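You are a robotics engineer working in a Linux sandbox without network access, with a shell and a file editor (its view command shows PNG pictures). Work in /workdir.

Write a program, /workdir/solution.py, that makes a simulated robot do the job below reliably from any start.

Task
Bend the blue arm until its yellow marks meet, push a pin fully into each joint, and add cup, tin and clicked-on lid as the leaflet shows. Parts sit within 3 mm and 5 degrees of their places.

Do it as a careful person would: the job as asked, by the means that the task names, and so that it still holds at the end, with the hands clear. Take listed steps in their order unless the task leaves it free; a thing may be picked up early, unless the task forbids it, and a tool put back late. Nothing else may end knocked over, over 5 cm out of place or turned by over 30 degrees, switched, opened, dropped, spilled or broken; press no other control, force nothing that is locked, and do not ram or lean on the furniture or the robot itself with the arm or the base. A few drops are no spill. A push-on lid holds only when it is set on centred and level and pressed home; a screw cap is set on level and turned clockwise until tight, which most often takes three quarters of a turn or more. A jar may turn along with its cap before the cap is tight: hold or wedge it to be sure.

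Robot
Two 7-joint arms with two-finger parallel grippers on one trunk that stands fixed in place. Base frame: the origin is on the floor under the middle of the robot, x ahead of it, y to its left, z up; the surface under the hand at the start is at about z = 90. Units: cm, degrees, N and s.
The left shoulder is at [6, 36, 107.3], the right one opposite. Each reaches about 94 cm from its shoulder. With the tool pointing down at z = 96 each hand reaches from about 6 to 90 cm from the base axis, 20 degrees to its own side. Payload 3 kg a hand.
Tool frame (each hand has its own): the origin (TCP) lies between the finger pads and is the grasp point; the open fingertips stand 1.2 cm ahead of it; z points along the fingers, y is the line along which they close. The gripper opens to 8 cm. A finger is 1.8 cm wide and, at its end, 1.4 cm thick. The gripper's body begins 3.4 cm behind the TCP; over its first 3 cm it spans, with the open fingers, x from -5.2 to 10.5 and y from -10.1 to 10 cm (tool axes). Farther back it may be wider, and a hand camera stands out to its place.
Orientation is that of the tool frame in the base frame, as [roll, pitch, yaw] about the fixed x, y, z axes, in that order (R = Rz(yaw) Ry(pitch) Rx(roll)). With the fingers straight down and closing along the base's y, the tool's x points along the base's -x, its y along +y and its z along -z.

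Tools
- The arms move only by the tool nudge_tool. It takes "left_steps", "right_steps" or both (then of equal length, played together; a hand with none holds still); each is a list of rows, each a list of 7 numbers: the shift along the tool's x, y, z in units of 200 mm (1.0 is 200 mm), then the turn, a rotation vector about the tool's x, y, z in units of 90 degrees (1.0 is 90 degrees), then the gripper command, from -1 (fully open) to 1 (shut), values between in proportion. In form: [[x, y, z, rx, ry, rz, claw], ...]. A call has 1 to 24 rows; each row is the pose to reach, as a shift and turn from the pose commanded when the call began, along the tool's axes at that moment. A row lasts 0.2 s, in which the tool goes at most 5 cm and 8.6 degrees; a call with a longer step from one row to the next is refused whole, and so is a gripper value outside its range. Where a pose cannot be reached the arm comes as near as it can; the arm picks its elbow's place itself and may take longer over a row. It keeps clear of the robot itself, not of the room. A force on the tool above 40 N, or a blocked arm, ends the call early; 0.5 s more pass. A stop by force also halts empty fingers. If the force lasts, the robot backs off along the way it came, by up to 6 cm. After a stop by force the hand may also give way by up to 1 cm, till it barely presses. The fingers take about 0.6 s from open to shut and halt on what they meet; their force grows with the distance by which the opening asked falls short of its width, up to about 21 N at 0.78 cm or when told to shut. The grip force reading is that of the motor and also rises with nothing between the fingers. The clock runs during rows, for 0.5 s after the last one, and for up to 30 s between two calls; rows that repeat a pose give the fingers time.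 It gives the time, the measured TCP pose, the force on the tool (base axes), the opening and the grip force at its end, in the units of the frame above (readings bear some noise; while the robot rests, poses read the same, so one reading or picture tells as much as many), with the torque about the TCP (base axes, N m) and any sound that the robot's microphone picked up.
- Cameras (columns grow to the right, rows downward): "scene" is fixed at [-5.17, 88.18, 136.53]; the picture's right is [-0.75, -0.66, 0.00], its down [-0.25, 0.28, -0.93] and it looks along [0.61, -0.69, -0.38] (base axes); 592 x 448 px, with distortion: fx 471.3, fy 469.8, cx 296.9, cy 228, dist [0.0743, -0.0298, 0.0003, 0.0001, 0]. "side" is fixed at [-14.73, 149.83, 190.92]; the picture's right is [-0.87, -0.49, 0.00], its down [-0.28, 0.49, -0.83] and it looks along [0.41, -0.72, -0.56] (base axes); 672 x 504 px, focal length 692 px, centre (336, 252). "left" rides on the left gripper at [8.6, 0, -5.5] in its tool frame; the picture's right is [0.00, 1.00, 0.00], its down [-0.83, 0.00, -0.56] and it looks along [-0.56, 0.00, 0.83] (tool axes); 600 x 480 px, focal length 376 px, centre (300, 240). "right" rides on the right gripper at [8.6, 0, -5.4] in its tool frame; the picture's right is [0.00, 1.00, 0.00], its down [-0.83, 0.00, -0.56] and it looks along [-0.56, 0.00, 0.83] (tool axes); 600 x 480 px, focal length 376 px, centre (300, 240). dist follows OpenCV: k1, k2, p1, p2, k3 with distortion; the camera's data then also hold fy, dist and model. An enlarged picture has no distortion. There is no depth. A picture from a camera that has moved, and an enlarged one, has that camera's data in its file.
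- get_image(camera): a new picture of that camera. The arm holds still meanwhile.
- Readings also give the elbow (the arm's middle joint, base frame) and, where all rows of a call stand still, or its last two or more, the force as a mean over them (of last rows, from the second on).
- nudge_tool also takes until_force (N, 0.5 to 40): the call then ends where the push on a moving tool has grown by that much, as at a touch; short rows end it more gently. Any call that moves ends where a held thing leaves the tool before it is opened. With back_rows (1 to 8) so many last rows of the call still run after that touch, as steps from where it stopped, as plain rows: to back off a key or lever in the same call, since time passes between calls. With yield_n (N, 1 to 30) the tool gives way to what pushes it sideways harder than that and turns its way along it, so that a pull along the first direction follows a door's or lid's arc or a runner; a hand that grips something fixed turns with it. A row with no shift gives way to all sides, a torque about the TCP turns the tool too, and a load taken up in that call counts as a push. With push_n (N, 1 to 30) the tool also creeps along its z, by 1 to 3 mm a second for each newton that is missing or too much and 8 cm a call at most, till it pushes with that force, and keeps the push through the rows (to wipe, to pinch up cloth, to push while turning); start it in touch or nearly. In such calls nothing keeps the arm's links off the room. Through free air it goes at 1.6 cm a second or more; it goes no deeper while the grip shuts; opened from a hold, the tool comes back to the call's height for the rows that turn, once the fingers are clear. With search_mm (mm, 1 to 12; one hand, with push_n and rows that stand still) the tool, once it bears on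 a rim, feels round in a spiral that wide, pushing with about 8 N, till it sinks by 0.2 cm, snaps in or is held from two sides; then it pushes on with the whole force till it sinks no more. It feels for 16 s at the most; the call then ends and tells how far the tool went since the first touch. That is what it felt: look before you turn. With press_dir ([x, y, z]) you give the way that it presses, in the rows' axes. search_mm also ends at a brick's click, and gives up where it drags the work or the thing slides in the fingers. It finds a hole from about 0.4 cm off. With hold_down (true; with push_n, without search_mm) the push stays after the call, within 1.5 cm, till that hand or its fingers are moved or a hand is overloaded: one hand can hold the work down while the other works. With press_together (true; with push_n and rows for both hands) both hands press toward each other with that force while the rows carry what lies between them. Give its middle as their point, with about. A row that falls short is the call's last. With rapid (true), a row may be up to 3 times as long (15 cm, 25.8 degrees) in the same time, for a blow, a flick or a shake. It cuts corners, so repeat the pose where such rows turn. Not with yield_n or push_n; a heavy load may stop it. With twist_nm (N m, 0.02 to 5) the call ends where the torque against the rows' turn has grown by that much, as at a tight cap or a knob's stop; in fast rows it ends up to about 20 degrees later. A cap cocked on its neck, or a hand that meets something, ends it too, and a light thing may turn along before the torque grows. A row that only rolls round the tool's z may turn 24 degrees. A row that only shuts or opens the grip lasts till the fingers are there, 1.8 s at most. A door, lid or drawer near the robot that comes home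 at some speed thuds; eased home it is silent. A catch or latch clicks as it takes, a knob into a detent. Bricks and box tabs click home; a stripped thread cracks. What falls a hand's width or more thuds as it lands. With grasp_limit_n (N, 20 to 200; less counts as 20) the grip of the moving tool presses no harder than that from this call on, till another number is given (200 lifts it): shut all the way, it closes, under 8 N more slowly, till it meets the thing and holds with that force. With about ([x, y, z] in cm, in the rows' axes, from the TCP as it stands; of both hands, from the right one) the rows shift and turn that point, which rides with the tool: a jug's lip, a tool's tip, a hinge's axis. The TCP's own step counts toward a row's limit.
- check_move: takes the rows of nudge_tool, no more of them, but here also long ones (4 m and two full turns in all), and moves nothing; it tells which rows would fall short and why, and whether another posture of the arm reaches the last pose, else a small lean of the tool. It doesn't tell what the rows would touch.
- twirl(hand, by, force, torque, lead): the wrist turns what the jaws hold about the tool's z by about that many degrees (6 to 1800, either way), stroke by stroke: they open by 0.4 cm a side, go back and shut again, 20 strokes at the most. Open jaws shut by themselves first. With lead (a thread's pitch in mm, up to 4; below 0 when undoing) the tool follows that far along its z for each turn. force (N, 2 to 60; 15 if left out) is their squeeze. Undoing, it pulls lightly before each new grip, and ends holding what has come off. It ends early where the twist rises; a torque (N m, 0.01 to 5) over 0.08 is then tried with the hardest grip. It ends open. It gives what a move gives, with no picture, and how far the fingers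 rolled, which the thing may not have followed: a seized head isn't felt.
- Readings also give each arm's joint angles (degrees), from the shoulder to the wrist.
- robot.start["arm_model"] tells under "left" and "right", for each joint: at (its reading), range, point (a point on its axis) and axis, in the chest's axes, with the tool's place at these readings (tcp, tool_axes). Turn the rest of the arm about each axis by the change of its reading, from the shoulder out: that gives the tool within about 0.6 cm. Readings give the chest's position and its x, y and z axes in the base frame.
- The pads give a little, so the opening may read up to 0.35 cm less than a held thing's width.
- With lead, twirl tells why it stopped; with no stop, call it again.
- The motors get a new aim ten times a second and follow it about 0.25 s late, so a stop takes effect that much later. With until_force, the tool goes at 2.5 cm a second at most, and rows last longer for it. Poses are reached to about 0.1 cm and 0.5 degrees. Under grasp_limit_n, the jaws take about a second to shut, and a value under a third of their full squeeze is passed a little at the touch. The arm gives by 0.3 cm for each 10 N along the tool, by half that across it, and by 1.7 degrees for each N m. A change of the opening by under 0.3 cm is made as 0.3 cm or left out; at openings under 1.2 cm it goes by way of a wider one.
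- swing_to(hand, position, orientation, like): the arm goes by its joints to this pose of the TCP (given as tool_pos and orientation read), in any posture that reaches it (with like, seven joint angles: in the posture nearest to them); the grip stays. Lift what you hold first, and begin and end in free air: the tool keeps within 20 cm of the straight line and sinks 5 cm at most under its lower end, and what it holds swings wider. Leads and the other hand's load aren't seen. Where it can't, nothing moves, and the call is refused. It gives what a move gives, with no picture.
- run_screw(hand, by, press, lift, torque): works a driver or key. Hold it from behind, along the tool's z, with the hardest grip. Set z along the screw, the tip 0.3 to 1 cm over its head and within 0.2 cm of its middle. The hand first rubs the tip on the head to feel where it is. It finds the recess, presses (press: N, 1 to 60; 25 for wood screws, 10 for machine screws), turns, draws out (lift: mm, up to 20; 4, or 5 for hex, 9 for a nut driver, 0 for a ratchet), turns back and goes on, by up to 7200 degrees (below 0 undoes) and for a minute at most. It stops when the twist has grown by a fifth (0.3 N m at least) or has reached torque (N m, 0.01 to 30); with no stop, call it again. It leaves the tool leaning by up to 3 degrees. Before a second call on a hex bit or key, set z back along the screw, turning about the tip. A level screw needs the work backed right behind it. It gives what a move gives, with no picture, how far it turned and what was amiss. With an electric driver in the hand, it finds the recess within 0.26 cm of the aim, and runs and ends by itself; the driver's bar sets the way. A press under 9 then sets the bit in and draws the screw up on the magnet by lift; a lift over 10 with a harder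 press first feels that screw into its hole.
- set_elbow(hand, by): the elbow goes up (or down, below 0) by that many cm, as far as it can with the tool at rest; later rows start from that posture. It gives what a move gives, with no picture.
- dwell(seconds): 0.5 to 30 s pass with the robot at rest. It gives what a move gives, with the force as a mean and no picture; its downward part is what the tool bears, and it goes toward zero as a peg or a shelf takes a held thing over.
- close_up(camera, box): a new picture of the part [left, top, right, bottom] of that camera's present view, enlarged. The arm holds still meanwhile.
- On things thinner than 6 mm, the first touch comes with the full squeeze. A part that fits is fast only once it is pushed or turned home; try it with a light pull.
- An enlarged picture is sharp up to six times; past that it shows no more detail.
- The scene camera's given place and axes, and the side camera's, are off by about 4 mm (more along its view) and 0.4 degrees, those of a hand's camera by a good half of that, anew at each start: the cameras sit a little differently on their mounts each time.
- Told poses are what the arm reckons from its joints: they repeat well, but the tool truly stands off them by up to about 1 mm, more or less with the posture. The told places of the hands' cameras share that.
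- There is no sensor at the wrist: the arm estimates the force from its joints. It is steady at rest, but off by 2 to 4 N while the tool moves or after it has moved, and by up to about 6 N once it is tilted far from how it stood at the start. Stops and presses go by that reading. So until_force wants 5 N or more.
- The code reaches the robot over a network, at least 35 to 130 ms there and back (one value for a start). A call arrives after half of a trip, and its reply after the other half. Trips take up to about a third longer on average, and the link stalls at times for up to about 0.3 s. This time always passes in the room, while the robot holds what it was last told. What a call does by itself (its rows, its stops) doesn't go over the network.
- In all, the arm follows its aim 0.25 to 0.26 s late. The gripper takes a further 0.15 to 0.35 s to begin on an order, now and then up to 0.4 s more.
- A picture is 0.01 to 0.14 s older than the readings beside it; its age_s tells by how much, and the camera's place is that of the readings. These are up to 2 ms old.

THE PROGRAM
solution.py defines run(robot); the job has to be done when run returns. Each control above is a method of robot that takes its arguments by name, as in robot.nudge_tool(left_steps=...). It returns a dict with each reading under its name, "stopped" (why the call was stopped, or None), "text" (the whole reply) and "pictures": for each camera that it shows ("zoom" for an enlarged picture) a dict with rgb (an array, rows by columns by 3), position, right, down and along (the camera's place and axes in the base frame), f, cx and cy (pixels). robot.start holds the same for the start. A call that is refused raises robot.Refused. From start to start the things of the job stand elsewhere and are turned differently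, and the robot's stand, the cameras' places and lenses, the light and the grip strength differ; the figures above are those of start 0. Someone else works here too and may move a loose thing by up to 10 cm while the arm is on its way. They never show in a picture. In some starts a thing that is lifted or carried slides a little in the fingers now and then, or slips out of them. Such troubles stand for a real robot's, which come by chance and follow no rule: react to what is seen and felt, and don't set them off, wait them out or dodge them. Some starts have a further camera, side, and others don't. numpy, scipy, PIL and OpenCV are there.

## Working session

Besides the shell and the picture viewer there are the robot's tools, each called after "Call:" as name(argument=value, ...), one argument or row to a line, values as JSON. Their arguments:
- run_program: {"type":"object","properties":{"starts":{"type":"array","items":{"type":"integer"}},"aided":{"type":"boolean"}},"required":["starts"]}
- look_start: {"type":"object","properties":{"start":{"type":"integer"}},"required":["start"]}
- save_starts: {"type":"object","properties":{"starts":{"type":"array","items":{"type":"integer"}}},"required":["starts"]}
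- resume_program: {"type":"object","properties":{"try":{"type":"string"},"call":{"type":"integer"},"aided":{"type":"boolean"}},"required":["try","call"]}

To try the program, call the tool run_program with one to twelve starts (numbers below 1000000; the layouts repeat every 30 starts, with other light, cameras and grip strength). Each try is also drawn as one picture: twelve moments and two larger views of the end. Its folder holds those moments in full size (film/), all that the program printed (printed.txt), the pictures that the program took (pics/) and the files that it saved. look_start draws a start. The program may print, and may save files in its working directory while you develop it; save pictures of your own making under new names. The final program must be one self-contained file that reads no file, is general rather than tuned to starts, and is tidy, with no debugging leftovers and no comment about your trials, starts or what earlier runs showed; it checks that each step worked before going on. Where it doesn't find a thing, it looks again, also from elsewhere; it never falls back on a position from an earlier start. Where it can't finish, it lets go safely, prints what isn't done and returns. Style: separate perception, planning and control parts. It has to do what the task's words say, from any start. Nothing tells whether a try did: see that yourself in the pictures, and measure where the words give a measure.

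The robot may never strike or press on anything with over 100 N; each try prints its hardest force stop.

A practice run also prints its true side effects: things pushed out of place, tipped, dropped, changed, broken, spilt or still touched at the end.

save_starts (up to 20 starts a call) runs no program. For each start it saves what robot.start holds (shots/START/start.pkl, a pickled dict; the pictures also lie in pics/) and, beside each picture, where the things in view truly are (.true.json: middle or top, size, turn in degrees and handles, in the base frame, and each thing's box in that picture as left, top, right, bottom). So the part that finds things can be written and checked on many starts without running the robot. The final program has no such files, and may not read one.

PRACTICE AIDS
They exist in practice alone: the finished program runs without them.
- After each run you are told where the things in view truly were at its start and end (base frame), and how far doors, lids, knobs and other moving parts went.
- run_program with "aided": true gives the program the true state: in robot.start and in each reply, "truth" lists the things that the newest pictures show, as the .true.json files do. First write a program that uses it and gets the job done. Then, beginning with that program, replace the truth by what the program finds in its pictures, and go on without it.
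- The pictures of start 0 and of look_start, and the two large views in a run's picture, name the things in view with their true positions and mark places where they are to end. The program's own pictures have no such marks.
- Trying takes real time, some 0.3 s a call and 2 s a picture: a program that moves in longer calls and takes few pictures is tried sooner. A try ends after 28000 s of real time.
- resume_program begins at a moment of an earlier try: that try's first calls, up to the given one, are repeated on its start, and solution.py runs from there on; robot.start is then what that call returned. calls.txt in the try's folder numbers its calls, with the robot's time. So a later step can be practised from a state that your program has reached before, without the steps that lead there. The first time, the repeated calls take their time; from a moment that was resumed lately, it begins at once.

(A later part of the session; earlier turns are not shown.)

```bash
cd /workdir; sed -n 1470,1905p solution.py
```

```text
# Planning: ways to bend the joints
# --------------------------------------------------------------------------


class Grip:
    """Where the tool takes hold of a link: its pose in the link's frame, the width there and the solids touched."""

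    def __init__(self, link, pose, width, touched, cost):
        self.link, self.pose, self.width, self.touched, self.cost = link, pose, width, touched, cost


def grip_poses(x, spot, side):
    """The two poses that come from one side onto a spot in a link's plane and close across that plane."""
    return [Pose(np.append(x, spot), axes(np.append(0, -polar(side)), np.append(0, polar(side + flip))))
            for flip in (90, -90)]


def arm_grips(link, touched, faces, along, places, edges):
    return [Grip(link, pose, faces[1] - faces[0] + 0.2, touched,
                 abs(lean) / 60 + abs(place - places[1]) / 8 + (edge - edges[0]) / 3)
            for place in places for edge in edges for lean in (-40, -20, 0, 20, 40)
            for pose in grip_poses(np.mean(faces), place * polar(along) + edge * polar(along - 90), along - 90 + lean)]


def ring_grips():
    """Grips across the wrist's ring. Those with the fingertips alone leave room for the tin."""
    centre = Pose((*WRIST_RING[:2], 0))
    sides = [(side, 0.0) for side in (90, 98, 106, 113, 120, 130, 140)] + [(side, 0.7) for side in (150, 156, 162, 170, 180)]
    return [Grip(4, centre @ Pose(R=spin(Z * turn)) @ pose.backed(back), 5.1, LINKS[4][-1:],
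                 abs(side - 120) / 60 + abs(turn) / 40)
            for side, back in sides for turn in (0, -12, 12, -25, 25, -40, 40) for pose in grip_poses(0, (0, 0), side)]


UPPER_GRIPS = arm_grips(2, LINKS[2][:1], FRONT, 110, (9, 11, 12.5), (1.0, 1.8))
FOREARM_GRIPS = arm_grips(3, LINKS[3][:2], BACK, 235, (6.5, 8, 9.5), (2.2, 2.9))
# For each joint, the sets of grips by which it can be bent.
GRIPS = ((FOREARM_GRIPS, UPPER_GRIPS), (UPPER_GRIPS,), (FOREARM_GRIPS,), (ring_grips(),))


def bend_ways(scene, joint, grips):
    """Ways that take hold of one link, turn a joint until its marks meet, and let go."""
    link, opening = grips[0].link, min(8.0, grips[0].width + 2.6)
    stages = []
    for angle in np.linspace(scene.arm[4 + joint], 0, 5):
        arm = with_angle(scene.arm, joint, angle)
        solids = scene.solids(arm=arm)
        stages.append((link_poses(arm)[link], [part for part in solids if part[0] not in grips[0].touched],
                       [part for part in solids if part[0] in grips[0].touched]))

    def near(grip, stage, back=0.0):
        frame, others, touched = stages[stage]
        return Step((frame @ grip.pose).backed(back), opening, others, touched)

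    def far(grip, stage):
        frame, others, touched = stages[stage]
        return Step((frame @ grip.pose).backed(9.0), opening, others + touched, room=SWING_ROOM)

    short_lever = joint == 0 and link == 2
    return [Way([far(grip, 0), near(grip, 0, 4.0)] + [near(grip, stage) for stage in range(5)]
                + [near(grip, 4, 4.0), far(grip, 4)], grip.cost + 1.5 * short_lever, grip, link) for grip in grips]


# --------------------------------------------------------------------------
# Planning: ways to pick parts up and to put them in
# --------------------------------------------------------------------------

ROLLS = range(0, 360, 15)
RISE, AWAY = 2.5, 7.5
# How far above its seat the lid comes to rest before it is pressed.
LID_PROUD = 0.3


class Hold:
    """A part's frame in the tool's, its width between the fingers, and whether it can be put in so."""

    def __init__(self, kind, seat, width, cost, fitting=True):
        self.kind, self.seat, self.width, self.cost, self.fitting = kind, seat, width, cost, fitting
        self.opening = min(8.0, width + (1.8 if kind == "pin" else 2.4))
        self.load = np.array([(*seat(Z * z), radius) for z, radius in BULK[kind]])

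    def seated(self, seat):
        return Hold(self.kind, seat, self.width, self.cost, self.fitting)

    def fits(self, gap):
        return self.width - 0.45 < gap < self.width + 0.4

    def tool_for(self, pose, roll):
        return pose @ Pose(R=spin(Z * roll)) @ self.seat.inverse()


def leaning(lean):
    """The directions down and level, in the frame of a tool that leans with its camera low."""
    turn = spin(Y * lean)
    return turn @ Z, turn @ X


def pin_holds():
    """Holds across the head, across the shaft and from end to end, just clear of the table."""
    holds = []
    for lean in (-45, -30, -15, 0, 15, 30):
        down, level = leaning(lean)
        line = fingertip(down) - 0.57 * down + level * np.linspace(-2, 2, 161)[:, None]
        spot = line[finger_solids(0)[0].clearance(line + 0.5 * Y) < 0].mean(0)
        for sign in (1, -1):
            for axis, place, width, cost in ((sign * level, 0.0, 1.6, 0.0), (sign * level, 2.9, 0.6, 0.6),
                                             (sign * Y, 1.8, 5.4, 0.8)):
                fitting = place == 0 and axis[2] > -0.01
                holds.append(Hold("pin", Pose(spot - place * axis, axes(axis, -down)), width,
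                                  cost + abs(lean) / 90 + 0.5 * (axis[0] > 0 and fitting), fitting))
    return holds


def vessel_holds(kind, height, width, up=1):
    """Holds from above and from the side, with the fingertips at a height from the foot.

    With up = -1 they are for a vessel that stands on its head.
    """
    holds = []
    for lean in (0, 20, 41, 46, -20, -45, -65, -90):
        down, level = leaning(lean)
        seat = Pose(down * (up * height + fingertip(down) @ down), axes(-up * down, level))
        holds.append(Hold(kind, seat, width, abs(lean) / 60, up > 0))
    return holds


HOLDS = {"pin": pin_holds(), "lid": vessel_holds("lid", 2.15, 1.76),
         "tin": vessel_holds("tin", 4.75, 4.0) + vessel_holds("tin", 2.4, 3.7, -1),
         "cup": vessel_holds("cup", 3.2, 5.0) + vessel_holds("cup", 2.2, 4.15, -1)}


class Goal:
    """Where a part is to go, the direction and length of its last run, and the slot and link that take it."""

    def __init__(self, pose, way, run, slot=None, link=None, cost=0.0):
        self.pose, self.way, self.run, self.slot, self.link, self.cost = pose, way, run, slot, link, cost


# The places for the parts, in the leaflet's order.
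SLOTS = tuple(f"{joint} pin" for joint in JOINTS) + ("tin", "lid", "cup")


def slot_goal(scene, slot):
    frames = link_poses(scene.arm)
    if slot == "cup":
        return Goal(frame_on(frames[0](np.append(CUP_RING[:2], PLATE_TOP)), Z), -Z, 2.0, slot, 0)
    if slot in ("tin", "lid"):
        foot, run = (0.0, TIN_FLANGE + 1.2) if slot == "tin" else (LID_FOOT, 2.6)
        up = frames[4].z
        return Goal(frame_on(frames[4](WRIST_RING) + (foot - TIN_FLANGE) * up, up), -up, run, slot, 4)
    link, mouth, way = HOLES[SLOTS.index(slot)]
    way = frames[link].R @ way
    return Goal(frame_on(frames[link](mouth) - HEAD_HALF * way, way), way, SHAFT + 1.0, slot, link)


def standing_proud(scene, slot):
    """How far the part in a slot stands out of its seat; inf where there is none."""
    thing, goal = scene.filler(slot), slot_goal(scene, slot)
    return (goal.pose.p - thing.pose.p) @ goal.way if thing else np.inf


def sinking(arm, tool):
    """The blue arm's values once a load on its ring has used up the play, and the poses that follow the ring there."""
    sunk = np.concatenate([arm[:5], np.full(3, PLAY)])
    seat = link_poses(arm)[4].inverse() @ tool
    return sunk, [link_poses(values)[4] @ seat for values in np.linspace(arm, sunk, 5)[1:]]


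def table_goals(scene, thing, count):
    """Free places on the table, near the thing and far from all else, to lay or stand it on."""
    spots = balls(np.arange(36, 56, 3), np.arange(max(-45, scene.arm[1] - 55), min(45, scene.arm[1] + 33), 3), (TABLE + 2,), 0)
    room = clearance(spots[:, None], scene.solids([thing]), 11.0)
    costs = 0.5 * (11 - room) + 0.02 * np.linalg.norm(spots[:, :3] - thing.pose.p, axis=1)
    costs += 0.02 * np.abs(spots[:, 0] - 45)
    goals = []
    for _ in range(count):
        spot, cost = spots[costs.argmin(), :3], costs.min()
        costs = np.where(np.linalg.norm(spots[:, :3] - spot, axis=1) < 13, np.inf, costs)
        for rank, (rise, height) in enumerate(RESTS[thing.kind][:1 if thing.kind in ("pin", "lid") else 2]):
            for axis in resting_axes(rise, 45):
                place = spot + Z * (height - 2) - 1.8 * axis * (1, 1, 0)
                goals.append(Goal(frame_on(place, axis), -Z, RISE, cost=cost + 3 * rank))
    return goals


def ways_out(way, tool):
    """Directions in which a hand may leave after backing out against the given way, with their cost."""
    return [(-way, 0.0), (unit(-way - 1.2 * tool.z), 0.15), (unit(-way - X + 0.3 * Z), 0.4)]


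def in_sight(tool, point):
    """Whether a hand's camera has a point well within its picture."""
    across, down, along = (tool @ CAMERA).inverse()(point)
    return abs(across) < 0.6 * along and -0.45 * along < down < 0.3 * along


def pick_ways(scene, thing, holds, only=None):
    """Ways that come down on a thing, take it and lift it."""
    others, own = scene.solids([thing]), thing.solids(thing.pose)
    everything, middle = others + own, thing.middle
    ways = []
    for hold, roll in itertools.product(holds, [only[0]] if only else ROLLS):
        grip = hold.tool_for(thing.pose, roll)
        if grip.z[2] < 0.1 and abs(grip.R[2, 1]) < 0.4:
            raised = grip.shifted(RISE * Z)
            for exit_, (out, cost) in enumerate(ways_out(-Z, grip)):
                if not only or exit_ == only[1]:
                    clear = raised.shifted(AWAY * out)
                    steps = [Step(clear, hold.opening, everything, room=SWING_ROOM),
                             Step(raised, hold.opening, others, own), Step(grip, hold.opening, others, own),
                             Step(raised, hold.width, others, load=hold.load),
                             Step(clear, hold.width, others, load=hold.load, room=SWING_ROOM)]
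                    cost += hold.cost + 2 * abs(grip.R[2, 1]) + (not in_sight(clear, middle))
                    way = Way(steps, cost, (roll, exit_), hold)
                    way.thing, way.hold, way.goal = thing, hold, None
                    ways.append(way)
    return ways


def pressing_pose(tool, goal):
    """The pose in which the leading edge of the shut fingers lies on the head of a seated pin."""
    return Pose(goal.pose(-HEAD_HALF * Z) - tool.R @ fingertip(goal.way @ tool.R), tool.R)


def place_ways(scene, thing, holds, goal, only=None):
    """Ways that bring a held thing to a goal and leave it there.

    A pin is left standing proud in its hole and is then pressed home with the fingertips.
    """
    others, own = scene.solids([thing]), thing.solids(goal.pose)
    pressed = thing.kind == "pin" and goal.slot is not None
    prouds = (1.0, 1.5, 2.0) if pressed else {"lid": (LID_PROUD,), None: (0.0, 0.25, 0.6, 1.5)}.get(goal.slot, (0.0,))
    ways = []
    for hold, roll in itertools.product(holds, [only[0]] if only else ROLLS):
        home = hold.tool_for(goal.pose, roll)
        if home.z[2] > 0.1 or (goal.slot is None and abs(home.R[2, 1]) > 0.4):
            continue
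        before = home.shifted(-goal.run * goal.way)
        for (exit_, (out, cost)), proud in itertools.product(enumerate(ways_out(goal.way, home)), prouds):
            if only and exit_ != only[1]:
                continue
            clear = before.shifted((AWAY - 2.0) * out)
            steps = [Step(clear, hold.width, others, load=hold.load, room=SWING_ROOM),
                     Step(before, hold.width, others, load=hold.load),
                     Step(home.shifted(-proud * goal.way), hold.opening, others)]
            if pressed:
                press = pressing_pose(home, goal)
                steps += [Step(press.shifted(-(proud + 1.0) * goal.way), hold.opening, others),
                          Step(press, 0.0, others)]
            gap = 0.0 if pressed else hold.opening
            steps += [Step(before, gap, others, own), Step(clear, gap, others + own, room=SWING_ROOM)]
            way = Way(steps, goal.cost + cost + (0.5 if pressed else 2.0) * proud, (roll, exit_, proud), hold)
            way.thing, way.hold, way.goal = thing, hold, goal
            ways.append(way)
    return ways


def press_ways(scene, goal, only=None):
    """Ways for the shut fingers to a pin that stands proud in its hole, and on until it is home."""
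    pin = scene.filler(goal.slot)
    others, own = scene.solids([pin]), pin.solids(pin.pose)
    ways = []
    for lean, roll in [only] if only else itertools.product((-90, -60, -30, 0, 30, 45), ROLLS):
        press = pressing_pose(goal.pose @ Pose(R=spin(Z * roll) @ spin(Y * lean)), goal)
        behind = press.shifted(-(standing_proud(scene, goal.slot) + 1.0) * goal.way)
        for out, cost in ways_out(goal.way, press):
            steps = [Step(behind.shifted((AWAY - 2.0) * out), 0.0, others + own, room=SWING_ROOM),
                     Step(behind, 0.0, others + own), Step(press, 0.0, others)]
            ways.append(Way(steps, cost + abs(lean) / 120, (lean, roll)))
    return ways


class Pusher:
    """A tool that pushes things along the table with its lower fingertip, or with both shut."""

    def __init__(self, gap, tilt, lean, yaw):
        self.gap, self.cost = gap, abs(tilt) / 40 + abs(lean) / 60
        self.turn = spin(Z * yaw) @ spin(X * (180 + tilt)) @ spin(Y * lean)
        points = finger_balls(gap)[:, :3] @ self.turn.T
        self.tip = points[points[:, 2] < points[:, 2].min() + 1.0]

    def behind(self, spot, way):
        """The tool's pose in which the tip, on its way, has just come to a spot."""
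        path = axes(Z, way)
        ahead, across, up = (self.tip @ path).T
        return Pose(spot - path @ vec(ahead.max(), across.mean(), up.min()), self.turn)


# A pushing fingertip passes just over the table, or just over the blue arm's plate.
PUSH_HEIGHTS = (0.3, PLATE_TOP + 0.2)


def pusher_probes(scene, thing):
    """Ways that bring each kind of pusher to where a thing is, to tell which ones have room there."""
    others, spot = scene.solids([thing]), np.append(thing.pose.p[:2], TABLE + PUSH_HEIGHTS[1])
    hands = [(0.0, tilt) for tilt in (0, -20, 20)] + [(8.0, tilt) for tilt in (-12, 12, -25, 25, -40, 40)]
    pushers = [Pusher(gap, tilt, lean, yaw) for (gap, tilt), lean, yaw
               in itertools.product(hands, range(-45, 46, 15), range(0, 360, 15))]
    return [Way([Step(pusher.behind(spot, X), pusher.gap, others)], pusher.cost, pusher) for pusher in pushers]


def free_shifts(scene, thing):
    """Shifts along the table that a thing has room for, first those that bring it most into the open.

    A lying thing that is pushed aslant rolls off to the side.
    """
    others, bulk, found = scene.solids([thing]), thing.bulk(), []
    for turn, length in itertools.product(range(0, 360, 18), (4, 7, 11)):
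        shift = length * heading(azimuth(thing.pose.z) + turn)
        passed = bulk + np.linspace(0.1, 1, 10)[:, None, None] * np.append(shift, 0)
        x, y, _ = thing.middle + shift
        if x > AREA_X[0] + 5 and clearance(passed, others).min() > min(0.3, clearance(bulk, others) - 0.1):
            room = clearance(balls([x], [y], TABLE + vec(1, 7, 14, 21), 0)[:, None], others, 12.0)
            aslant = abs(polar(2 * turn)[1]) * (1 - thing.pose.z[2] ** 2)
            found.append((0.1 * length + 0.3 * shift[0] + 4 * aslant - room.clip(0, (4, 12, 12, 12)).sum(), shift))
    return [shift for _, shift in sorted(found, key=lambda pair: pair[0])]


def shove_ways(scene, thing, pushers, shift):
    """Ways that come down behind a thing and push it along the table. They are left as they were entered."""
    others, own, way = scene.solids([thing]), thing.solids(thing.pose), unit(shift)
    moved = thing.solids(thing.pose.shifted(shift))
    ahead, across, _ = ((thing.bulk()[:, :3] - thing.pose.p) @ axes(Z, way)).T
    radii = thing.bulk()[:, 3]
    spot = thing.pose.p - way * ((radii - ahead)[np.abs(across) < radii + 1.2].max() + 0.6)
    ways = []
    for pusher, height in itertools.product(pushers, PUSH_HEIGHTS):
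        start = pusher.behind(np.append(spot[:2], scene.floor_at(thing.pose.p) + height), way)
        raised, stroke = start.shifted(RISE * Z), shift + 0.6 * way
        for out, cost in ways_out(-Z, start):
            steps = [Step(raised.shifted(AWAY * out), pusher.gap, others + own, room=SWING_ROOM)]
            steps += [Step(pose, pusher.gap, others + own) for pose in (raised, start)]
            steps += [Step(start.shifted(share * stroke), pusher.gap, others) for share in (0.25, 0.5, 0.75)]
            steps += [Step(start.shifted(stroke), pusher.gap, others, moved)]
            ways.append(Way(steps, pusher.cost + cost + height, shift))
            ways[-1].thing = thing
    return ways


class Transfers:
    """Finds a pick and a place that go together, if need be by way of a free spot on the table."""

    def __init__(self, planner, scene, postures):
        self.planner, self.scene, self.postures = planner, scene, postures
        self.failures = collections.Counter()

    def best(self, hand, ways, keep, seeds=6):
        """The cheapest reachable way for each hold."""
        distinct = {}
        for way in sorted(ways, key=lambda way: way.cost):
            distinct.setdefault((way.hold, way.goal, way.choice[0]), way)
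        found = self.planner.reachable(hand, list(distinct.values()), self.postures(hand), keep, seeds)
        return {way.hold: way for way in reversed(found)}

    def picks(self, things, holds):
        """For each hand and hold, the cheapest way to pick up one of the things."""
        found = {}
        for thing in things:
            ways = self.planner.clear_ways(pick_ways(self.scene, thing, holds))
            for hand in HANDS:
                for hold, way in self.best(hand, ways, 24).items():
                    way.cost += 0.7 * self.failures[hold]
                    if (hand, hold) not in found or way.cost < found[hand, hold].cost:
                        found[hand, hold] = way
        return found

    def places(self, thing, holds, goals, hands=HANDS, room=1.0):
        """For each hand and hold, the cheapest way to bring the thing to one of the goals."""
        ways = [way for goal in goals for way in self.planner.clear_ways(
            [way.with_room(room) for way in place_ways(self.scene, thing, holds, goal)])]
        return {(hand, hold): way for hand in hands for hold, way in self.best(hand, ways, 24).items()}

    @staticmethod
    def cheapest(picks, places):
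        pairs = [(picks[key], places[key]) for key in picks if key in places]
        return min(pairs, key=lambda pair: pair[0].cost + pair[1].cost, default=None)

    def finals(self, thing, goal):
        """The ways in which a thing can be put in at its goal, and the holds that they use."""
        finals = self.places(thing, [hold for hold in HOLDS[thing.kind] if hold.fitting], [goal])
        return finals, list(dict.fromkeys(hold for _, hold in finals))

    def stops(self, thing, finals, useful):
        """Places on the table from which the thing can be taken to its goal, the cheapest first."""
        stops, lies = [], thing.pose
        for stop in table_goals(self.scene, thing, 3):
            thing.pose = stop.pose
            onward = self.cheapest(self.picks([thing], useful), finals)
            if onward:
                stop.cost += onward[0].cost + onward[1].cost
                stops.append(stop)
        thing.pose = lies
        return sorted(stops, key=lambda stop: stop.cost)[:8]

    def plan(self, things, goal):
        """A pick and a place that bring one of the things to the goal, or at least nearer to it."""
        finals, useful = self.finals(things[0], goal)
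        direct = self.cheapest(self.picks(things, useful), finals)
        cost = direct[0].cost + direct[1].cost if direct else np.inf
        if not finals or cost < 9:
            return direct
        firsts = sorted(self.picks(things, HOLDS[things[0].kind]).items(), key=lambda item: item[1].cost)
        for thing in dict.fromkeys(way.thing for _, way in firsts):
            mine = dict([(key, way) for key, way in firsts if way.thing is thing][:8])
            holds = list(dict.fromkeys(hold for _, hold in mine))
            pair = self.cheapest(mine, self.places(thing, holds, self.stops(thing, finals, useful)))
            if pair and pair[0].cost + pair[1].cost < cost + 1:
                return pair
        return direct

    def onward(self, hand, thing, hold, goals):
        """The cheapest way for a hand to bring what it holds to one of the goals, or None."""
        for room in (1.0, 0.4):
            for way in self.places(thing, [hold], goals, [hand], room).values():
                return way
        return None

    def shoves(self, thing):
        """For each free shift that a hand can give a thing, the cheapest way to do so."""
        def reachable(ways, keep):
            ways = self.planner.clear_ways(ways)
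            return sorted((way for hand in HANDS
                           for way in self.planner.reachable(hand, ways, self.postures(hand), keep, 6)),
                          key=lambda way: way.cost)

        pushers = list(dict.fromkeys(way.choice for way in reachable(pusher_probes(self.scene, thing), 300)))[:100]
        for shift in free_shifts(self.scene, thing):
            yield from reachable(shove_ways(self.scene, thing, pushers, shift), 30)[:1]

    def shove(self, thing):
        """A way to push a thing to where it can be picked up, or at least toward there; or None."""
        ways, lies = [], thing.pose
        for way in itertools.islice(self.shoves(thing), self.failures[thing], self.failures[thing] + 10):
            thing.pose = lies.shifted(way.choice)
            easy = any(pick.cost < 4 for pick in self.picks([thing], HOLDS[thing.kind]).values())
            thing.pose = lies
            if easy:
```

```bash
cd /workdir; sed -n 1905,2250p solution.py
```

```text
            if easy:
                return way
            ways.append(way)
        hemmed_in = clearance(thing.bulk(), self.scene.solids([thing]), 20.0) < 15
        return ways[0] if ways and hemmed_in else None


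# --------------------------------------------------------------------------
# Control: the robot's hands and cameras
# --------------------------------------------------------------------------


class Setback(Exception):
    """A step did not work out and is to be tried afresh."""


class Contact(Setback):
    """The arm met something where it should not have."""


class Refusal(Setback):
    """The robot would not carry a call out."""


def euler_of(R):
    pitch = math.atan2(-R[2, 0], math.hypot(R[0, 0], R[1, 0]))
    yaw = math.atan2(R[1, 0], R[0, 0])
    rest = (spin(Z * math.degrees(yaw)) @ spin(Y * math.degrees(pitch))).T @ R
    return [math.degrees(angle) for angle in (math.atan2(rest[2, 1], rest[2, 2]), pitch, yaw)]


class Hand:
    """One arm with its gripper and camera; the readings are shared with the other one."""

    def __init__(self, robot, name, readings):
        self.robot, self.name, self.readings = robot, name, readings
        self.aim = self.pose
        self.opening = self.gap
        self.heard = ""

    def reading(self, what):
        return np.array(self.readings[f"{self.name}_{what}"], float)

    @property
    def pose(self):
        turn = Rotation.from_euler("xyz", self.reading("orientation"), degrees=True)
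        return Pose(self.reading("tool_pos"), turn.as_matrix())

    @property
    def joints(self):
        return self.reading("joint angles")

    @property
    def gap(self):
        return float(self.reading("finger_gap"))

    @property
    def force(self):
        return self.reading("force")

    def call(self, control, **arguments):
        try:
            reply = getattr(self.robot, control)(**arguments)
        except self.robot.Refused as refusal:
            raise Refusal(f"{control} was refused: {refusal}") from None
        self.readings.update(reply)
        self.heard += "".join(line for line in reply["text"].splitlines() if line.startswith("heard"))
        return reply

    def follow(self, poses, **guard):
        """Go through closely spaced poses. Tells whether a force or a block ended that early."""
        for first in range(0, len(poses), 24):
            some = poses[first:first + 24]
            moves = [self.aim.inverse() @ pose for pose in some]
            claw = min(1.0, max(-1.0, 1 - self.opening / 4))
            rows = [[*map(float, move.p / 20), *map(float, spin_of(move.R) / 90), claw] for move in moves]
            reply = self.call("nudge_tool", **{f"{self.name}_steps": rows}, **guard)
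            self.aim = some[-1]
            if reply["stopped"]:
                self.aim = self.pose
                return True
        return False

    def go(self, *poses, pace=2.5, **guard):
        """Go through the poses in straight lines, pace cm a row, and come to rest."""
        rows = []
        for pose in poses:
            rows += (rows[-1] if rows else self.aim).line_to(pose, pace, min(7.0, 4 * pace))
        return self.follow(rows + rows[-1:], **guard)

    def turn_about(self, pivot, axis, angle):
        """Carry what is held round an axis, making up for the arm's give. Tells how far it went."""
        start, hinge = self.aim, Pose(pivot, axes_along(axis))
        first, asked, gone = azimuth(hinge.inverse()(self.pose.p)), 0.0, 0.0
        for _ in range(4):
            more = angle - gone
            if abs(more) < 0.2 or abs(asked + more - angle) > 5:
                break
            turns = np.linspace(asked, asked + more, 2 + int(abs(more) / 2.5))[1:]
            arc = [hinge @ Pose(R=spin(Z * turn)) @ hinge.inverse() @ start for turn in turns]
            stopped = self.follow(arc + arc[-1:])
            asked, gone = asked + more, (azimuth(hinge.inverse()(self.pose.p)) - first + 180) % 360 - 180
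            if stopped:
                break
        return gone

    def feel_in(self, way):
        """Press lightly along a direction, and feel round for the hole that lies there."""
        self.follow([self.aim] * 2, push_n=10.0, search_mm=6.0, press_dir=(way @ self.aim.R).tolist())
        self.aim = self.pose

    def set_gap(self, gap):
        if gap != self.opening:
            self.opening = gap
            self.follow([self.aim] * 3)

    def swing(self, pose, joints):
        reply = self.call("swing_to", hand=self.name, position=pose.p.tolist(), orientation=euler_of(pose.R),
                          like=joints.tolist())
        self.aim = self.pose if reply["stopped"] else pose
        if reply["stopped"]:
            raise Contact(f"a swing was stopped: {reply['stopped']}")

    def picture(self, box=None):
        if box is None:
            shot = self.call("get_image", camera=self.name)["pictures"][self.name]
        else:
            shot = self.call("close_up", camera=self.name, box=[float(edge) for edge in box])["pictures"]["zoom"]
        return View(shot, self.name, self.pose, self.gap)


class Mover:
    """Takes one hand at a time to where its next way begins, while the other one waits aside."""

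    def __init__(self, robot):
        self.readings = dict(robot.start)
        self.hands = {name: Hand(robot, name, self.readings) for name in HANDS}
        self.planner = Planner(robot.start)
        self.rests = {name: Pose((34, 52 * SIDE[name], 130), axes(-Z, -X)) for name in HANDS}
        self.parked = {name: chain.solve(self.rests[name].p[None], self.rests[name].R[None], chain.at[None])[0][0]
                       for name, chain in self.planner.chains.items()}

    def postures(self, name):
        """The posture of this arm, and that in which the other one will wait."""
        return {name: self.hands[name].joints, OTHER[name]: self.parked[OTHER[name]]}

    def cheapest(self, batches, names=HANDS, keep=24, seeds=8):
        """Among batches of ways, the cheapest clear one that a hand can take, or None."""
        ways = [way for batch in batches for way in self.planner.clear_ways(batch)]
        found = [way for name in names for way in self.planner.reachable(name, ways, self.postures(name), keep, seeds)]
        return min(found, key=lambda way: way.cost, default=None)

    def swing(self, name, joints, step):
        hand, chain = self.hands[name], self.planner.chains[name]
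        for attempt in range(3):
            route = self.planner.route(name, joints, {n: self.hands[n].joints for n in HANDS}, step, attempt > 0)
            if route is None:
                raise Setback("no free route")
            try:
                for q in route[:-1]:
                    hand.swing(chain.tool(q), q)
                return hand.swing(step.pose, joints)
            except Refusal:
                continue
        raise Setback("the swings were refused")

    def park(self, name, obstacles):
        hand = self.hands[name]
        if hand.aim.distance(self.rests[name])[0] > 1:
            self.swing(name, self.parked[name], Step(self.rests[name], hand.gap, obstacles))

    def begin(self, way):
        """Bring the way's hand to its first pose."""
        first = way.steps[0]
        self.park(OTHER[way.hand], first.obstacles)
        self.swing(way.hand, way.joints, first)
        return self.hands[way.hand]


# --------------------------------------------------------------------------
# Control: looking, bending and carrying
# --------------------------------------------------------------------------

TOUCH = {"until_force": 12.0}
# Places from which the camera sees the marks, in the turret's frame.
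ARM_EYES = (vec(-25, -19, 31), vec(-25, 9, 32), vec(-24, -6, 42), vec(-29, -6, 26))
# Places from which it looks at a spot on the table, relative to the spot; each look takes the next one.
SPOT_EYES = (vec(-12, 0, 34), vec(-15, 9, 31), vec(-6, -3, 35), vec(-15, -9, 31), vec(-8, 5, 35))
# How far a part may be seen to stand out of its seat.
SEATED = 0.33
# How much of a small turn of the turret goes into the give of the links and pads.
SPRING_BACK = 0.25


class Worker:
    """Carries out single steps, each checked by sight or touch. One that fails ends in free air."""

    def __init__(self, robot):
        self.mover, self.tracker = Mover(robot), Tracker()
        self.scene, self.planner = self.tracker.scene, self.mover.planner
        self.held = self.hold = self.carrier = None
        self.spot_eyes = itertools.cycle(SPOT_EYES)

    def look_from(self, eye, target, names=HANDS):
        scene = self.scene
        surroundings = (UNKNOWN, ()) if scene.arm is None else (scene.solids(), scene.solids(scene.things))
        way = self.mover.cheapest([look_ways(eye, target, *surroundings)], names, 60, 4)
        if way is None:
            raise Setback("there is no place to look from")
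        hand = self.mover.begin(way)
        hand.set_gap(8.0)
        return hand

    def observe(self, hand):
        """Take a picture and bring the scene up to date."""
        view = hand.picture()
        view.shows_arm = self.tracker.follow_arm(view)
        self.tracker.follow_parts(view, self.held)
        return view

    def close_look(self, hand, view, thing):
        """An enlarged picture of the part of a view in which a thing is expected."""
        pixels = view.project(thing.skin())
        low, high = pixels.min(0) - 35, pixels.max(0) + 35
        half = view.size * min(1.0, ((high - low) / view.size).max()) / 2
        middle = np.clip((low + high) / 2, half, view.size - half)
        close = hand.picture(np.concatenate([middle - half, middle + half]).round())
        close.camera = self.tracker.camera(close, self.tracker.mounts)
        return close

    def survey(self, shift):
        for hand in self.mover.hands.values():
            hand.go(hand.pose.shifted(Z * max(0, 130 - hand.pose.p[2])), pace=4)
        views = [self.look_from(eye + shift, target, [name]).picture() for name, eye, target in SURVEY]
        if not self.tracker.survey(views):
            raise Setback("the blue arm was not found")

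    def inspect_arm(self):
        """Look at the blue arm from the side that bears its marks, and measure how its parts sit.

        Tells which of them are not to be seen there.
        """
        frame, seen, unseen = link_poses(self.scene.arm)[1], False, self.scene.riders()
        for eye in ARM_EYES:
            view = self.observe(self.look_from(frame(eye), frame(vec(-4, -7, 15))))
            if view.shows_arm or self.tracker.find_joints([view]):
                seen, unseen = True, [thing for thing in unseen if not self.inspect_rider(thing, view)]
                if not unseen:
                    break
        if not seen:
            raise Setback("the blue arm cannot be made out")
        return unseen

    def inspect_rider(self, thing, view):
        """Whether a view shows a part in its slot. A pin may stand proud there."""
        goal = slot_goal(self.scene, thing.slot)
        proud = self.tracker.proud(thing, goal.pose, goal.way, view)
        if proud is None or (thing.kind != "pin" and proud > 2 * SEATED):
            return False
        thing.sure = True
        if thing.kind == "pin":
            self.seat(thing, thing.slot, max(0.0, proud))
        return True

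    def seat(self, thing, slot, proud=0.0):
        goal = slot_goal(self.scene, slot)
        self.scene.attach(thing, goal.pose.shifted(-proud * goal.way), slot, goal.link)

    def inspect_spot(self, spot):
        return self.observe(self.look_from(spot + next(self.spot_eyes), spot))

    def checked(self, hand, ways):
        """The cheapest of the ways that the hand can take from where it stands."""
        for way in sorted(ways, key=lambda way: way.cost):
            if self.planner.still_open(hand.name, way, self.mover.postures(hand.name)):
                return way
        raise Setback("the way is no longer free")

    def bend(self, joint, way):
        scene, grip, opening = self.scene, way.choice, way.steps[0].gap
        hand = self.mover.begin(way)
        self.observe(hand)
        way = self.checked(hand, bend_ways(scene, joint, [grip]))
        hand.set_gap(opening)
        hand.go(*way.poses[:2])
        try:
            if hand.go(way.poses[2], pace=0.5, **TOUCH):
                raise Contact("the hand met something")
            hand.set_gap(0.0)
            if abs(hand.gap - grip.width) > 0.5:
                raise Setback("the link is not between the fingers")
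            frame = link_poses(scene.arm)[joint + 1]
            angle = scene.arm[4 + joint]
            spring = np.sign(angle) * SPRING_BACK * (joint == 0 and abs(angle) < 2)
            turned = hand.turn_about(frame.p, frame.R @ (X if joint else Z), -angle - spring) + spring
            scene.set_arm(with_angle(scene.arm, joint, scene.arm[4 + joint] + turned))
        finally:
            self.tracker.loosen(np.where(np.arange(4) == joint, 2.0, 0.7))
            hand.set_gap(opening)
            hand.go(hand.aim.backed(9))

    def sighted(self, hand, way):
        """The poses of a way to pick a thing up, for the place where a new picture shows it."""
        thing, expected = way.thing, way.steps[2].pose(way.hold.seat.p)
        view = self.observe(hand)
        if not thing.sure or np.linalg.norm(thing.pose.p - expected) > 2:
            raise Setback(f"the {thing.kind} is not where it was")
        return self.checked(hand, pick_ways(self.scene, thing, [way.hold], way.choice)).poses[:3]

    def pick(self, way):
        thing, hold = way.thing, way.hold
        hand = self.mover.begin(way)
        hand.set_gap(8.0)
        clear, raised, grip = self.sighted(hand, way)
        hand.set_gap(hold.opening)
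        try:
            if hand.go(clear, raised, pace=0.5, **TOUCH):
                raise Contact(f"the hand met something above the {thing.kind}")
            clear, raised, grip = self.sighted(hand, way)
            if hand.go(raised, grip, pace=0.4, **TOUCH):
                raise Contact(f"the hand met something at the {thing.kind}")
            hand.set_gap(0.0)
            if not hold.fits(hand.gap):
                raise Setback(f"the {thing.kind} is not between the fingers")
        except Setback:
            hand.set_gap(hold.opening)
            hand.go(raised, clear, pace=1.0)
            hand.set_gap(8.0)
            self.observe(hand)
            raise
        self.held, self.hold, self.carrier = thing, hold, hand
        hand.go(raised, clear, pace=1.0)
        self.inspect_load()

    def shove(self, way):
        """Push a thing along the table, to where there is room to take it."""
        thing, lay, poses = way.thing, way.thing.pose, way.poses
        hand = self.mover.begin(way)
        hand.set_gap(8.0)
        self.observe(hand)
        if not thing.sure or np.linalg.norm(thing.pose.p - lay.p) > 1:
            raise Setback(f"the {thing.kind} is not where it was")
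        hand.set_gap(way.steps[0].gap)
        if hand.go(*poses[:3], pace=0.4, **TOUCH):
            hand.go(*poses[1::-1], pace=1.0)
            raise Contact(f"the hand met something at the {thing.kind}")
```

```bash
cd /workdir; sed -n 2250,2545p solution.py
```

```text
            raise Contact(f"the hand met something at the {thing.kind}")
        hand.go(poses[-1], pace=0.25, **TOUCH)
        self.scene.lose(thing, lay.shifted((hand.pose.p - poses[2].p) * (1, 1, 0)))
        hand.go(*poses[2::-1], pace=1.0)
        self.inspect_spot(thing.middle)

    def feel_load(self):
        """Make sure that the part is still held."""
        thing = self.held
        thing.pose = self.carrier.pose @ self.hold.seat
        if not self.hold.fits(self.carrier.gap):
            self.held = None
            self.scene.lose(thing, settled(thing.kind, thing.pose, self.scene))
            raise Setback(f"the {thing.kind} slipped out of the fingers")

    def inspect_load(self):
        """Measure how the held part sits between the fingers."""
        hand, thing = self.carrier, self.held
        self.feel_load()
        view = self.close_look(hand, self.observe(hand), thing)
        pose = self.tracker.in_hand(thing, view)
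        if pose is not None:
            thing.pose, self.hold = pose, self.hold.seated(view.tool.inverse() @ pose)

    def lined_up(self, hand, way):
        """A way to put the held part down, for how it and its slot were last seen to stand."""
        hold, goal = (self.hold, slot_goal(self.scene, way.goal.slot)) if way.goal.slot else (way.hold, way.goal)
        return self.checked(hand, place_ways(self.scene, self.held, [hold], goal, way.choice))

    def place(self, way):
        thing, hand = self.held, self.mover.begin(way)
        back = [hand.aim]
        try:
            self.inspect_load()
            way = self.lined_up(hand, way)
            back = way.poses[1::-1]
            if hand.go(*way.poses[:2], pace=0.5, **TOUCH):
                raise Contact(f"the {thing.kind} met something on its way")
            self.feel_load()
            self.observe(hand)
            way = self.lined_up(hand, way)
            goal, (_, before, inside, *pressing, after, clear) = way.goal, way.poses
            short = self.insert(hand, goal, before, inside, bool(pressing))
            if goal.slot == "lid":
                self.press_lid(hand)
        except Setback:
            hand.go(*back, pace=0.8)
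            raise
        hand.set_gap(self.hold.opening)
        self.held, thing.pose = None, goal.pose
        if goal.slot:
            self.seat(thing, goal.slot)
            self.tracker.loosen((0.4, 1.0, 1.0, 1.0))
        if pressing:
            self.press_pin(hand, goal, pressing[0].shifted(-max(0.0, short) * goal.way), pressing[1])
        hand.go(after, clear, pace=1.0)

    def insert(self, hand, goal, before, inside, into_hole):
        """Move the held part in, and tell how far short it stopped. A pin or cup that lands on a rim feels round."""
        def short():
            return (inside.p - hand.pose.p) @ goal.way

        def depth():
            return (hand.pose(self.hold.seat(PIN_TIP * Z)) - goal.pose(HEAD_HALF * Z)) @ goal.way

        hand.go(before)
        hand.go(inside, pace=0.2, until_force=9.0)
        on_rim = abs(depth()) < 0.7 if into_hole else goal.slot == "cup" and short() < 1.0
        if short() > 0.35 and on_rim:
            hand.feel_in(goal.way)
            hand.go(hand.aim.shifted(min(0.0, short()) * goal.way), pace=0.3)
        arrived = depth() > 1.3 if into_hole else short() < (0.35 if goal.slot else 1.5)
        if not arrived or not self.hold.fits(hand.gap):
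            self.tracker.loosen((0.4, 0.7, 0.7, 0.7))
            hand.go(hand.aim.shifted((before.p - hand.aim.p) @ goal.way * goal.way), pace=0.3)
            raise Setback(f"the {self.held.kind} did not go in")
        return short()

    def press_pin(self, hand, goal, behind, home):
        """Push a pin home with the shut fingers, and harder if it stops short of its seat."""
        hand.go(behind, pace=0.5)
        hand.set_gap(0.0)
        for force in (12.0, 25.0):
            stopped = hand.go(home.shifted((0.5 + 0.035 * force) * goal.way), pace=0.15, until_force=force)
            short = (home.p - hand.pose.p) @ goal.way
            if short < 0.4:
                break
        pin = self.scene.filler(goal.slot)
        if stopped or short > -0.6:
            self.seat(pin, goal.slot, short if short >= 0.4 else 0.0)
        else:
            self.scene.lose(pin, settled(pin.kind, pin.pose, self.scene))
        hand.go(behind, pace=1.0)

    def press_again(self, goal, way):
        hand = self.mover.begin(way)
        self.observe(hand)
        goal = slot_goal(self.scene, goal.slot)
        clear, behind, home = self.checked(hand, press_ways(self.scene, goal, way.choice)).poses
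        hand.set_gap(0.0)
        try:
            if hand.go(clear, behind, pace=0.5, **TOUCH):
                raise Contact("the hand met something on its way")
            self.press_pin(hand, goal, behind, home)
        finally:
            hand.go(clear, pace=1.0)

    def press_lid(self, hand):
        """Follow the ring as it sinks by the joints' play, then press along the tin until the lid snaps."""
        sunk, poses = sinking(self.scene.arm, hand.aim)
        down, hand.heard = -link_poses(sunk)[4].z, ""
        hand.go(*poses, pace=0.2, until_force=15.0)
        self.scene.set_arm(sunk)
        self.tracker.loosen((0.4, 1.5, 1.5, 1.5))
        for _ in range(14):
            if "snap" in hand.heard or "click" in hand.heard:
                return hand.go(hand.pose.shifted(-0.1 * down), pace=0.3)
            if -hand.force @ down > 33 or hand.go(hand.aim.shifted(0.2 * down), pace=0.1):
                break
        raise Setback("the lid did not click")


# --------------------------------------------------------------------------
# The job
# --------------------------------------------------------------------------

# How far from its mark each joint may stand for its pin to go in, and how far once the lid has been pressed on.
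MARK_TOLERANCE, FINAL_TOLERANCE = (0.8, 1.5, 1.5, 1.5), (0.5, 0.45, 0.6, 1.2)
ATTEMPTS = 20


class Job:
    """Goes through the leaflet, always taking up the first step that is not done."""

    def __init__(self, robot):
        self.worker = Worker(robot)
        self.mover, self.tracker, self.scene = self.worker.mover, self.worker.tracker, self.worker.scene
        self.transfers = Transfers(self.mover.planner, self.scene, self.mover.postures)
        self.attempts, self.corrections, self.jolted = collections.Counter(), collections.Counter(), False

    def tolerance(self, joint):
        """How far a joint may stand from its mark. A pinned one that has given is set straight a few times only."""
        if standing_proud(self.scene, SLOTS[joint]) > 1.5:
            return MARK_TOLERANCE[joint]
        if self.scene.filler("lid") and self.corrections[JOINTS[joint]] < 2:
            return FINAL_TOLERANCE[joint]
        return 2.0 if self.corrections[JOINTS[joint]] < 5 else PLAY + 1.0

    def seated(self, slot):
        return standing_proud(self.scene, slot) < (SEATED if self.corrections[slot] < 3 else 1.5)

    def undone(self):
        if self.scene.arm is None:
            return ["survey", *JOINTS, *SLOTS]
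        order = (1, 2, 3, 0) if self.scene.filler("lid") else (0, 1, 2, 3)
        bent = [JOINTS[joint] for joint in order if abs(self.scene.arm[4 + joint]) > self.tolerance(joint)]
        return bent + [slot for slot in SLOTS if not self.seated(slot)]

    def survey(self, attempt):
        self.worker.survey(3 * min(attempt, 1) * heading(140 * attempt))
        for kind in COUNTS:
            self.search(kind, 4)

    def search(self, kind, looks):
        """Look for missing parts of a kind, beginning where they were last."""
        near = next((thing.pose.p for thing in self.scene.loose(kind) if not thing.sure), self.scene.arm[:3])
        for _ in range(looks):
            spot = self.tracker.next_to_search(near) if self.tracker.missing(kind) > 0 else None
            if spot is None:
                return
            with contextlib.suppress(Setback):
                self.worker.inspect_spot(spot)

    def check_arm(self):
        """Look the blue arm over. A part that is not seen on it is searched for on the table."""
        for thing in self.worker.inspect_arm():
            if thing.sure:
                thing.sure = False
                self.tracker.search_anew()
                self.search(thing.kind, 10)

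    def bend(self, joint):
        self.corrections[JOINTS[joint]] += bool(self.scene.filler(SLOTS[joint]))
        way = self.mover.cheapest([bend_ways(self.scene, joint, grips) for grips in GRIPS[joint]])
        if way is None:
            raise Setback("there is no way to take hold of it")
        try:
            self.worker.bend(joint, way)
        finally:
            self.check_arm()

    def candidates(self, kind):
        """The loose parts of a kind whose places are known."""
        if not any(thing.sure for thing in self.scene.loose(kind)):
            self.tracker.search_anew()
            self.search(kind, 12)
        things = [thing for thing in self.scene.loose(kind) if thing.sure]
        if not things:
            raise Setback(f"no {kind} is to be seen")
        return things

    def free(self, things):
        """Push one of the things, for none of which there is a grip, into the open."""
        for thing in things:
            self.worker.inspect_spot(thing.middle)
            way = self.transfers.shove(thing) if thing.sure else None
            if way:
                self.transfers.failures[thing] += 1
                self.worker.shove(way)
                self.transfers.failures[thing] = 0
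                return
        raise Setback(f"there is no way to bring the {things[0].kind} to its place")

    def deliver(self, goals):
        """Bring the held part to one of the goals, or else put it down on the table."""
        worker = self.worker
        worker.feel_load()
        load = (worker.carrier.name, worker.held, worker.hold)
        way = self.transfers.onward(*load, goals) or self.transfers.onward(*load, table_goals(self.scene, worker.held, 4))
        if way is None:
            raise Setback(f"there is no way to put the {worker.held.kind} down")
        worker.place(way)
        if way.goal.slot:
            self.check_arm()
        else:
            worker.carrier.set_gap(8.0)
            worker.observe(worker.carrier)

    def press(self, goal):
        self.corrections[goal.slot] += 1
        way = self.mover.cheapest([press_ways(self.scene, goal)])
        if way is None:
            raise Setback("there is no way to press it home")
        self.worker.press_again(goal, way)
        self.check_arm()

    def install(self, slot):
        """Take a part one move nearer to a slot: into it, to a better place on the table, or into the open."""
        goal = slot_goal(self.scene, slot)
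        if self.worker.held:
            return self.deliver([goal] if self.worker.hold.fitting and self.attempts[slot] % 4 else [])
        if self.scene.filler(slot):
            return self.press(goal)
        things = self.candidates(slot.split()[-1])
        pair = self.transfers.plan(things, goal)
        if pair is None:
            return self.free(things)
        pick, place = pair
        self.transfers.failures[pick.hold] += 1
        self.worker.pick(pick)
        self.deliver([place.goal])
        self.transfers.failures[pick.hold] -= bool(self.scene.filler(slot)) or not place.goal.slot

    def take_up(self, step):
        held = self.worker.held
        if held and (held.kind != step.split()[-1] or self.scene.filler(step)):
            self.deliver([])
        elif self.jolted and not held:
            self.jolted = False
            self.check_arm()
        elif step in SLOTS:
            self.install(step)
        elif step in JOINTS:
            self.bend(JOINTS.index(step))
        else:
            self.survey(self.attempts[step])

    def run(self):
        while self.undone() and self.attempts[self.undone()[0]] < ATTEMPTS:
            step = self.undone()[0]
            try:
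                self.take_up(step)
            except Setback as setback:
                print(f"{step.capitalize()}: {setback}.")
                if isinstance(setback, Contact) and self.scene.arm is not None:
                    self.jolted = True
                    self.tracker.loosen((0.7, 2.0, 2.0, 2.0))
            self.attempts[step] += 1
        self.finish()

    def finish(self):
        """Put down what is held, take the hands away and tell what is not done."""
        for _ in range(3):
            with contextlib.suppress(Setback):
                if self.worker.held:
                    self.deliver([])
                for name in HANDS:
                    self.mover.park(name, UNKNOWN if self.scene.arm is None else self.scene.solids())
                break
        print("Not done: " + ", ".join(self.undone()) + "." if self.undone() else "Done.")


def run(robot):
    Job(robot).run()
```

```bash
cd /workdir; sed -n 1186,1206p solution.py; grep -n "\.view\b\|, view)\|thing.view" src/*.py | grep -v "^src/c_edges" ; cat dev/ed.py; grep -n "sighted" -A8 src/k_job.py | head -40; cat dev/log.py
```

```text
    sections = ((1.2, 0.41, (0, 0.7, 1.4)), (1.06, 0.75, (0, 0.7, 1.4)), (0.6, 0.88, (0, 1.4)),
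                (-0.55, 0.88, (0, 1.45)), (-1.5, 1.0, (0.8, 2.1)), (-2.4, 1.05, (1.0, 2.6)), (-3.4, 1.05, (2.6,)))
    return np.vstack([balls((-half, half), [side * (gap / 2 + y) for y in ys for side in (1, -1)], (z,), FINGER_ROOM)
                      for z, half, ys in sections])


def carried(spheres, places, turns):
    """Spheres of shape (m, 4) or (n, m, 4), put into each of n frames."""
    centres = spheres[..., :3] @ turns.transpose(0, 2, 1) + places[:, None]
    return np.concatenate([centres, np.broadcast_to(spheres[..., 3:], centres.shape[:2] + (1,))], -1)


def clearance(spheres, obstacles, reach=4.0):
    """For each row of spheres, the least distance from the obstacles, up to reach."""
    centres, radii = spheres[..., :3].reshape(-1, 3), spheres[..., 3].reshape(-1)
    x, y, z = np.ascontiguousarray(centres.T)
    pad = radii + reach
    least = np.full(len(centres), reach)
    for solid, pose in obstacles:
        corners = pose(solid.corners)
        low, high = corners.min(0), corners.max(0)
src/b_shapes.py:133:        self.kind, self.pose, self.view = kind, pose, view
src/e_tracker.py:113:    def follow_arm(self, view):
src/e_tracker.py:126:                    thing.pose, thing.view, thing.sure = pose, view, True
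src/e_tracker.py:131:    def proud(self, thing, seat, way, view):
src/e_tracker.py:185:                thing = Thing(kind, pose, view)
src/e_tracker.py:195:            thing.pose, thing.view, thing.sure = found.pose, found.view, True
src/e_tracker.py:199:    def in_hand(self, thing, view):
src/k_job.py:73:                seen, unseen = True, [thing for thing in unseen if not self.inspect_rider(thing, view)]
src/k_job.py:80:    def inspect_rider(self, thing, view):
src/k_job.py:83:        proud = self.tracker.proud(thing, goal.pose, goal.way, view)
src/k_job.py:135:        log("  seen", thing.view is view, thing.pose.p, thing.pose.z)
src/k_job.py:200:        pose = self.tracker.in_hand(thing, view)
def edit(p, pairs):
    p='/workdir/src/'+p
    s=open(p).read()
    for a,b in pairs:
        if isinstance(a,tuple): a=s[s.index(a[0]):s.index(a[1],s.index(a[0]))]
        assert s.count(a)==1,(p,a,s.count(a))
        s=s.replace(a,b)
    open(p,'w').write(s)
131:    def sighted(self, hand, way):
132-        """The poses of a way to pick a thing up, for the place where a new picture shows it."""
133-        thing, expected = way.thing, way.steps[2].pose(way.hold.seat.p)
134-        view = self.observe(hand)
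135-        log("  seen", thing.view is view, thing.pose.p, thing.pose.z)
136-        if not thing.sure or np.linalg.norm(thing.pose.p - expected) > 2:
137-            raise Setback(f"the {thing.kind} is not where it was")
138-        return self.checked(hand, pick_ways(self.scene, thing, [way.hold], way.choice)).poses[:3]
139-
--
145:        clear, raised, grip = self.sighted(hand, way)
146-        hand.set_gap(hold.opening)
147-        try:
148-            if hand.go(clear, raised, pace=0.5, **TOUCH):
149-                raise Contact(f"the hand met something above the {thing.kind}")
150:            clear, raised, grip = self.sighted(hand, way)
151-            if hand.go(raised, grip, pace=0.4, **TOUCH):
152-                raise Contact(f"the hand met something at the {thing.kind}")
153-            hand.set_gap(0.0)
154-            log("  grip", hand.gap, hand.force)
155-            if not hold.fits(hand.gap):
156-                raise Setback(f"the {thing.kind} is not between the fingers")
157-        except Setback:
158-            hand.set_gap(hold.opening)


def log(*items):
    def f(x):
        if isinstance(x, np.ndarray): return "[" + " ".join(f"{v:.2f}" if abs(x).max() < 130 and len(x) != 7 else f"{v:.0f}" for v in x) + "]"
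        if isinstance(x, (float, np.floating)): return f"{x:.2f}"
        if isinstance(x, (list, tuple)): return "(" + " ".join(f(v) for v in x) + ")"
        return str(x)
    with open("log.txt", "a") as out: out.write(" ".join(f(x) for x in items) + "\n")


def truth(readings, thing, tool):
    best = None
    for t in readings.get("truth") or []:
        if t["name"].endswith(thing.kind):
            c = np.array(t["centre"], float)
            if np.linalg.norm(c - thing.middle) < 6:
                R = spin(Z * t["yaw"]) @ spin(X * t["tilt"])
                best = (tool.inverse()(c), t["yaw"], t["tilt"], "model mid", tool.inverse()(thing.pose(Z * {"pin": 1.8, "tin": 3.5, "lid": 1.7, "cup": 2.6}[thing.kind])))
    return best


def truth_arm(readings):
    T = {t["name"]: t.get("now") for t in readings.get("truth") or []}
    return [T.get("blue " + k, "-") for k in ("turret", "upper arm", "forearm", "wrist")] if T else ""
```

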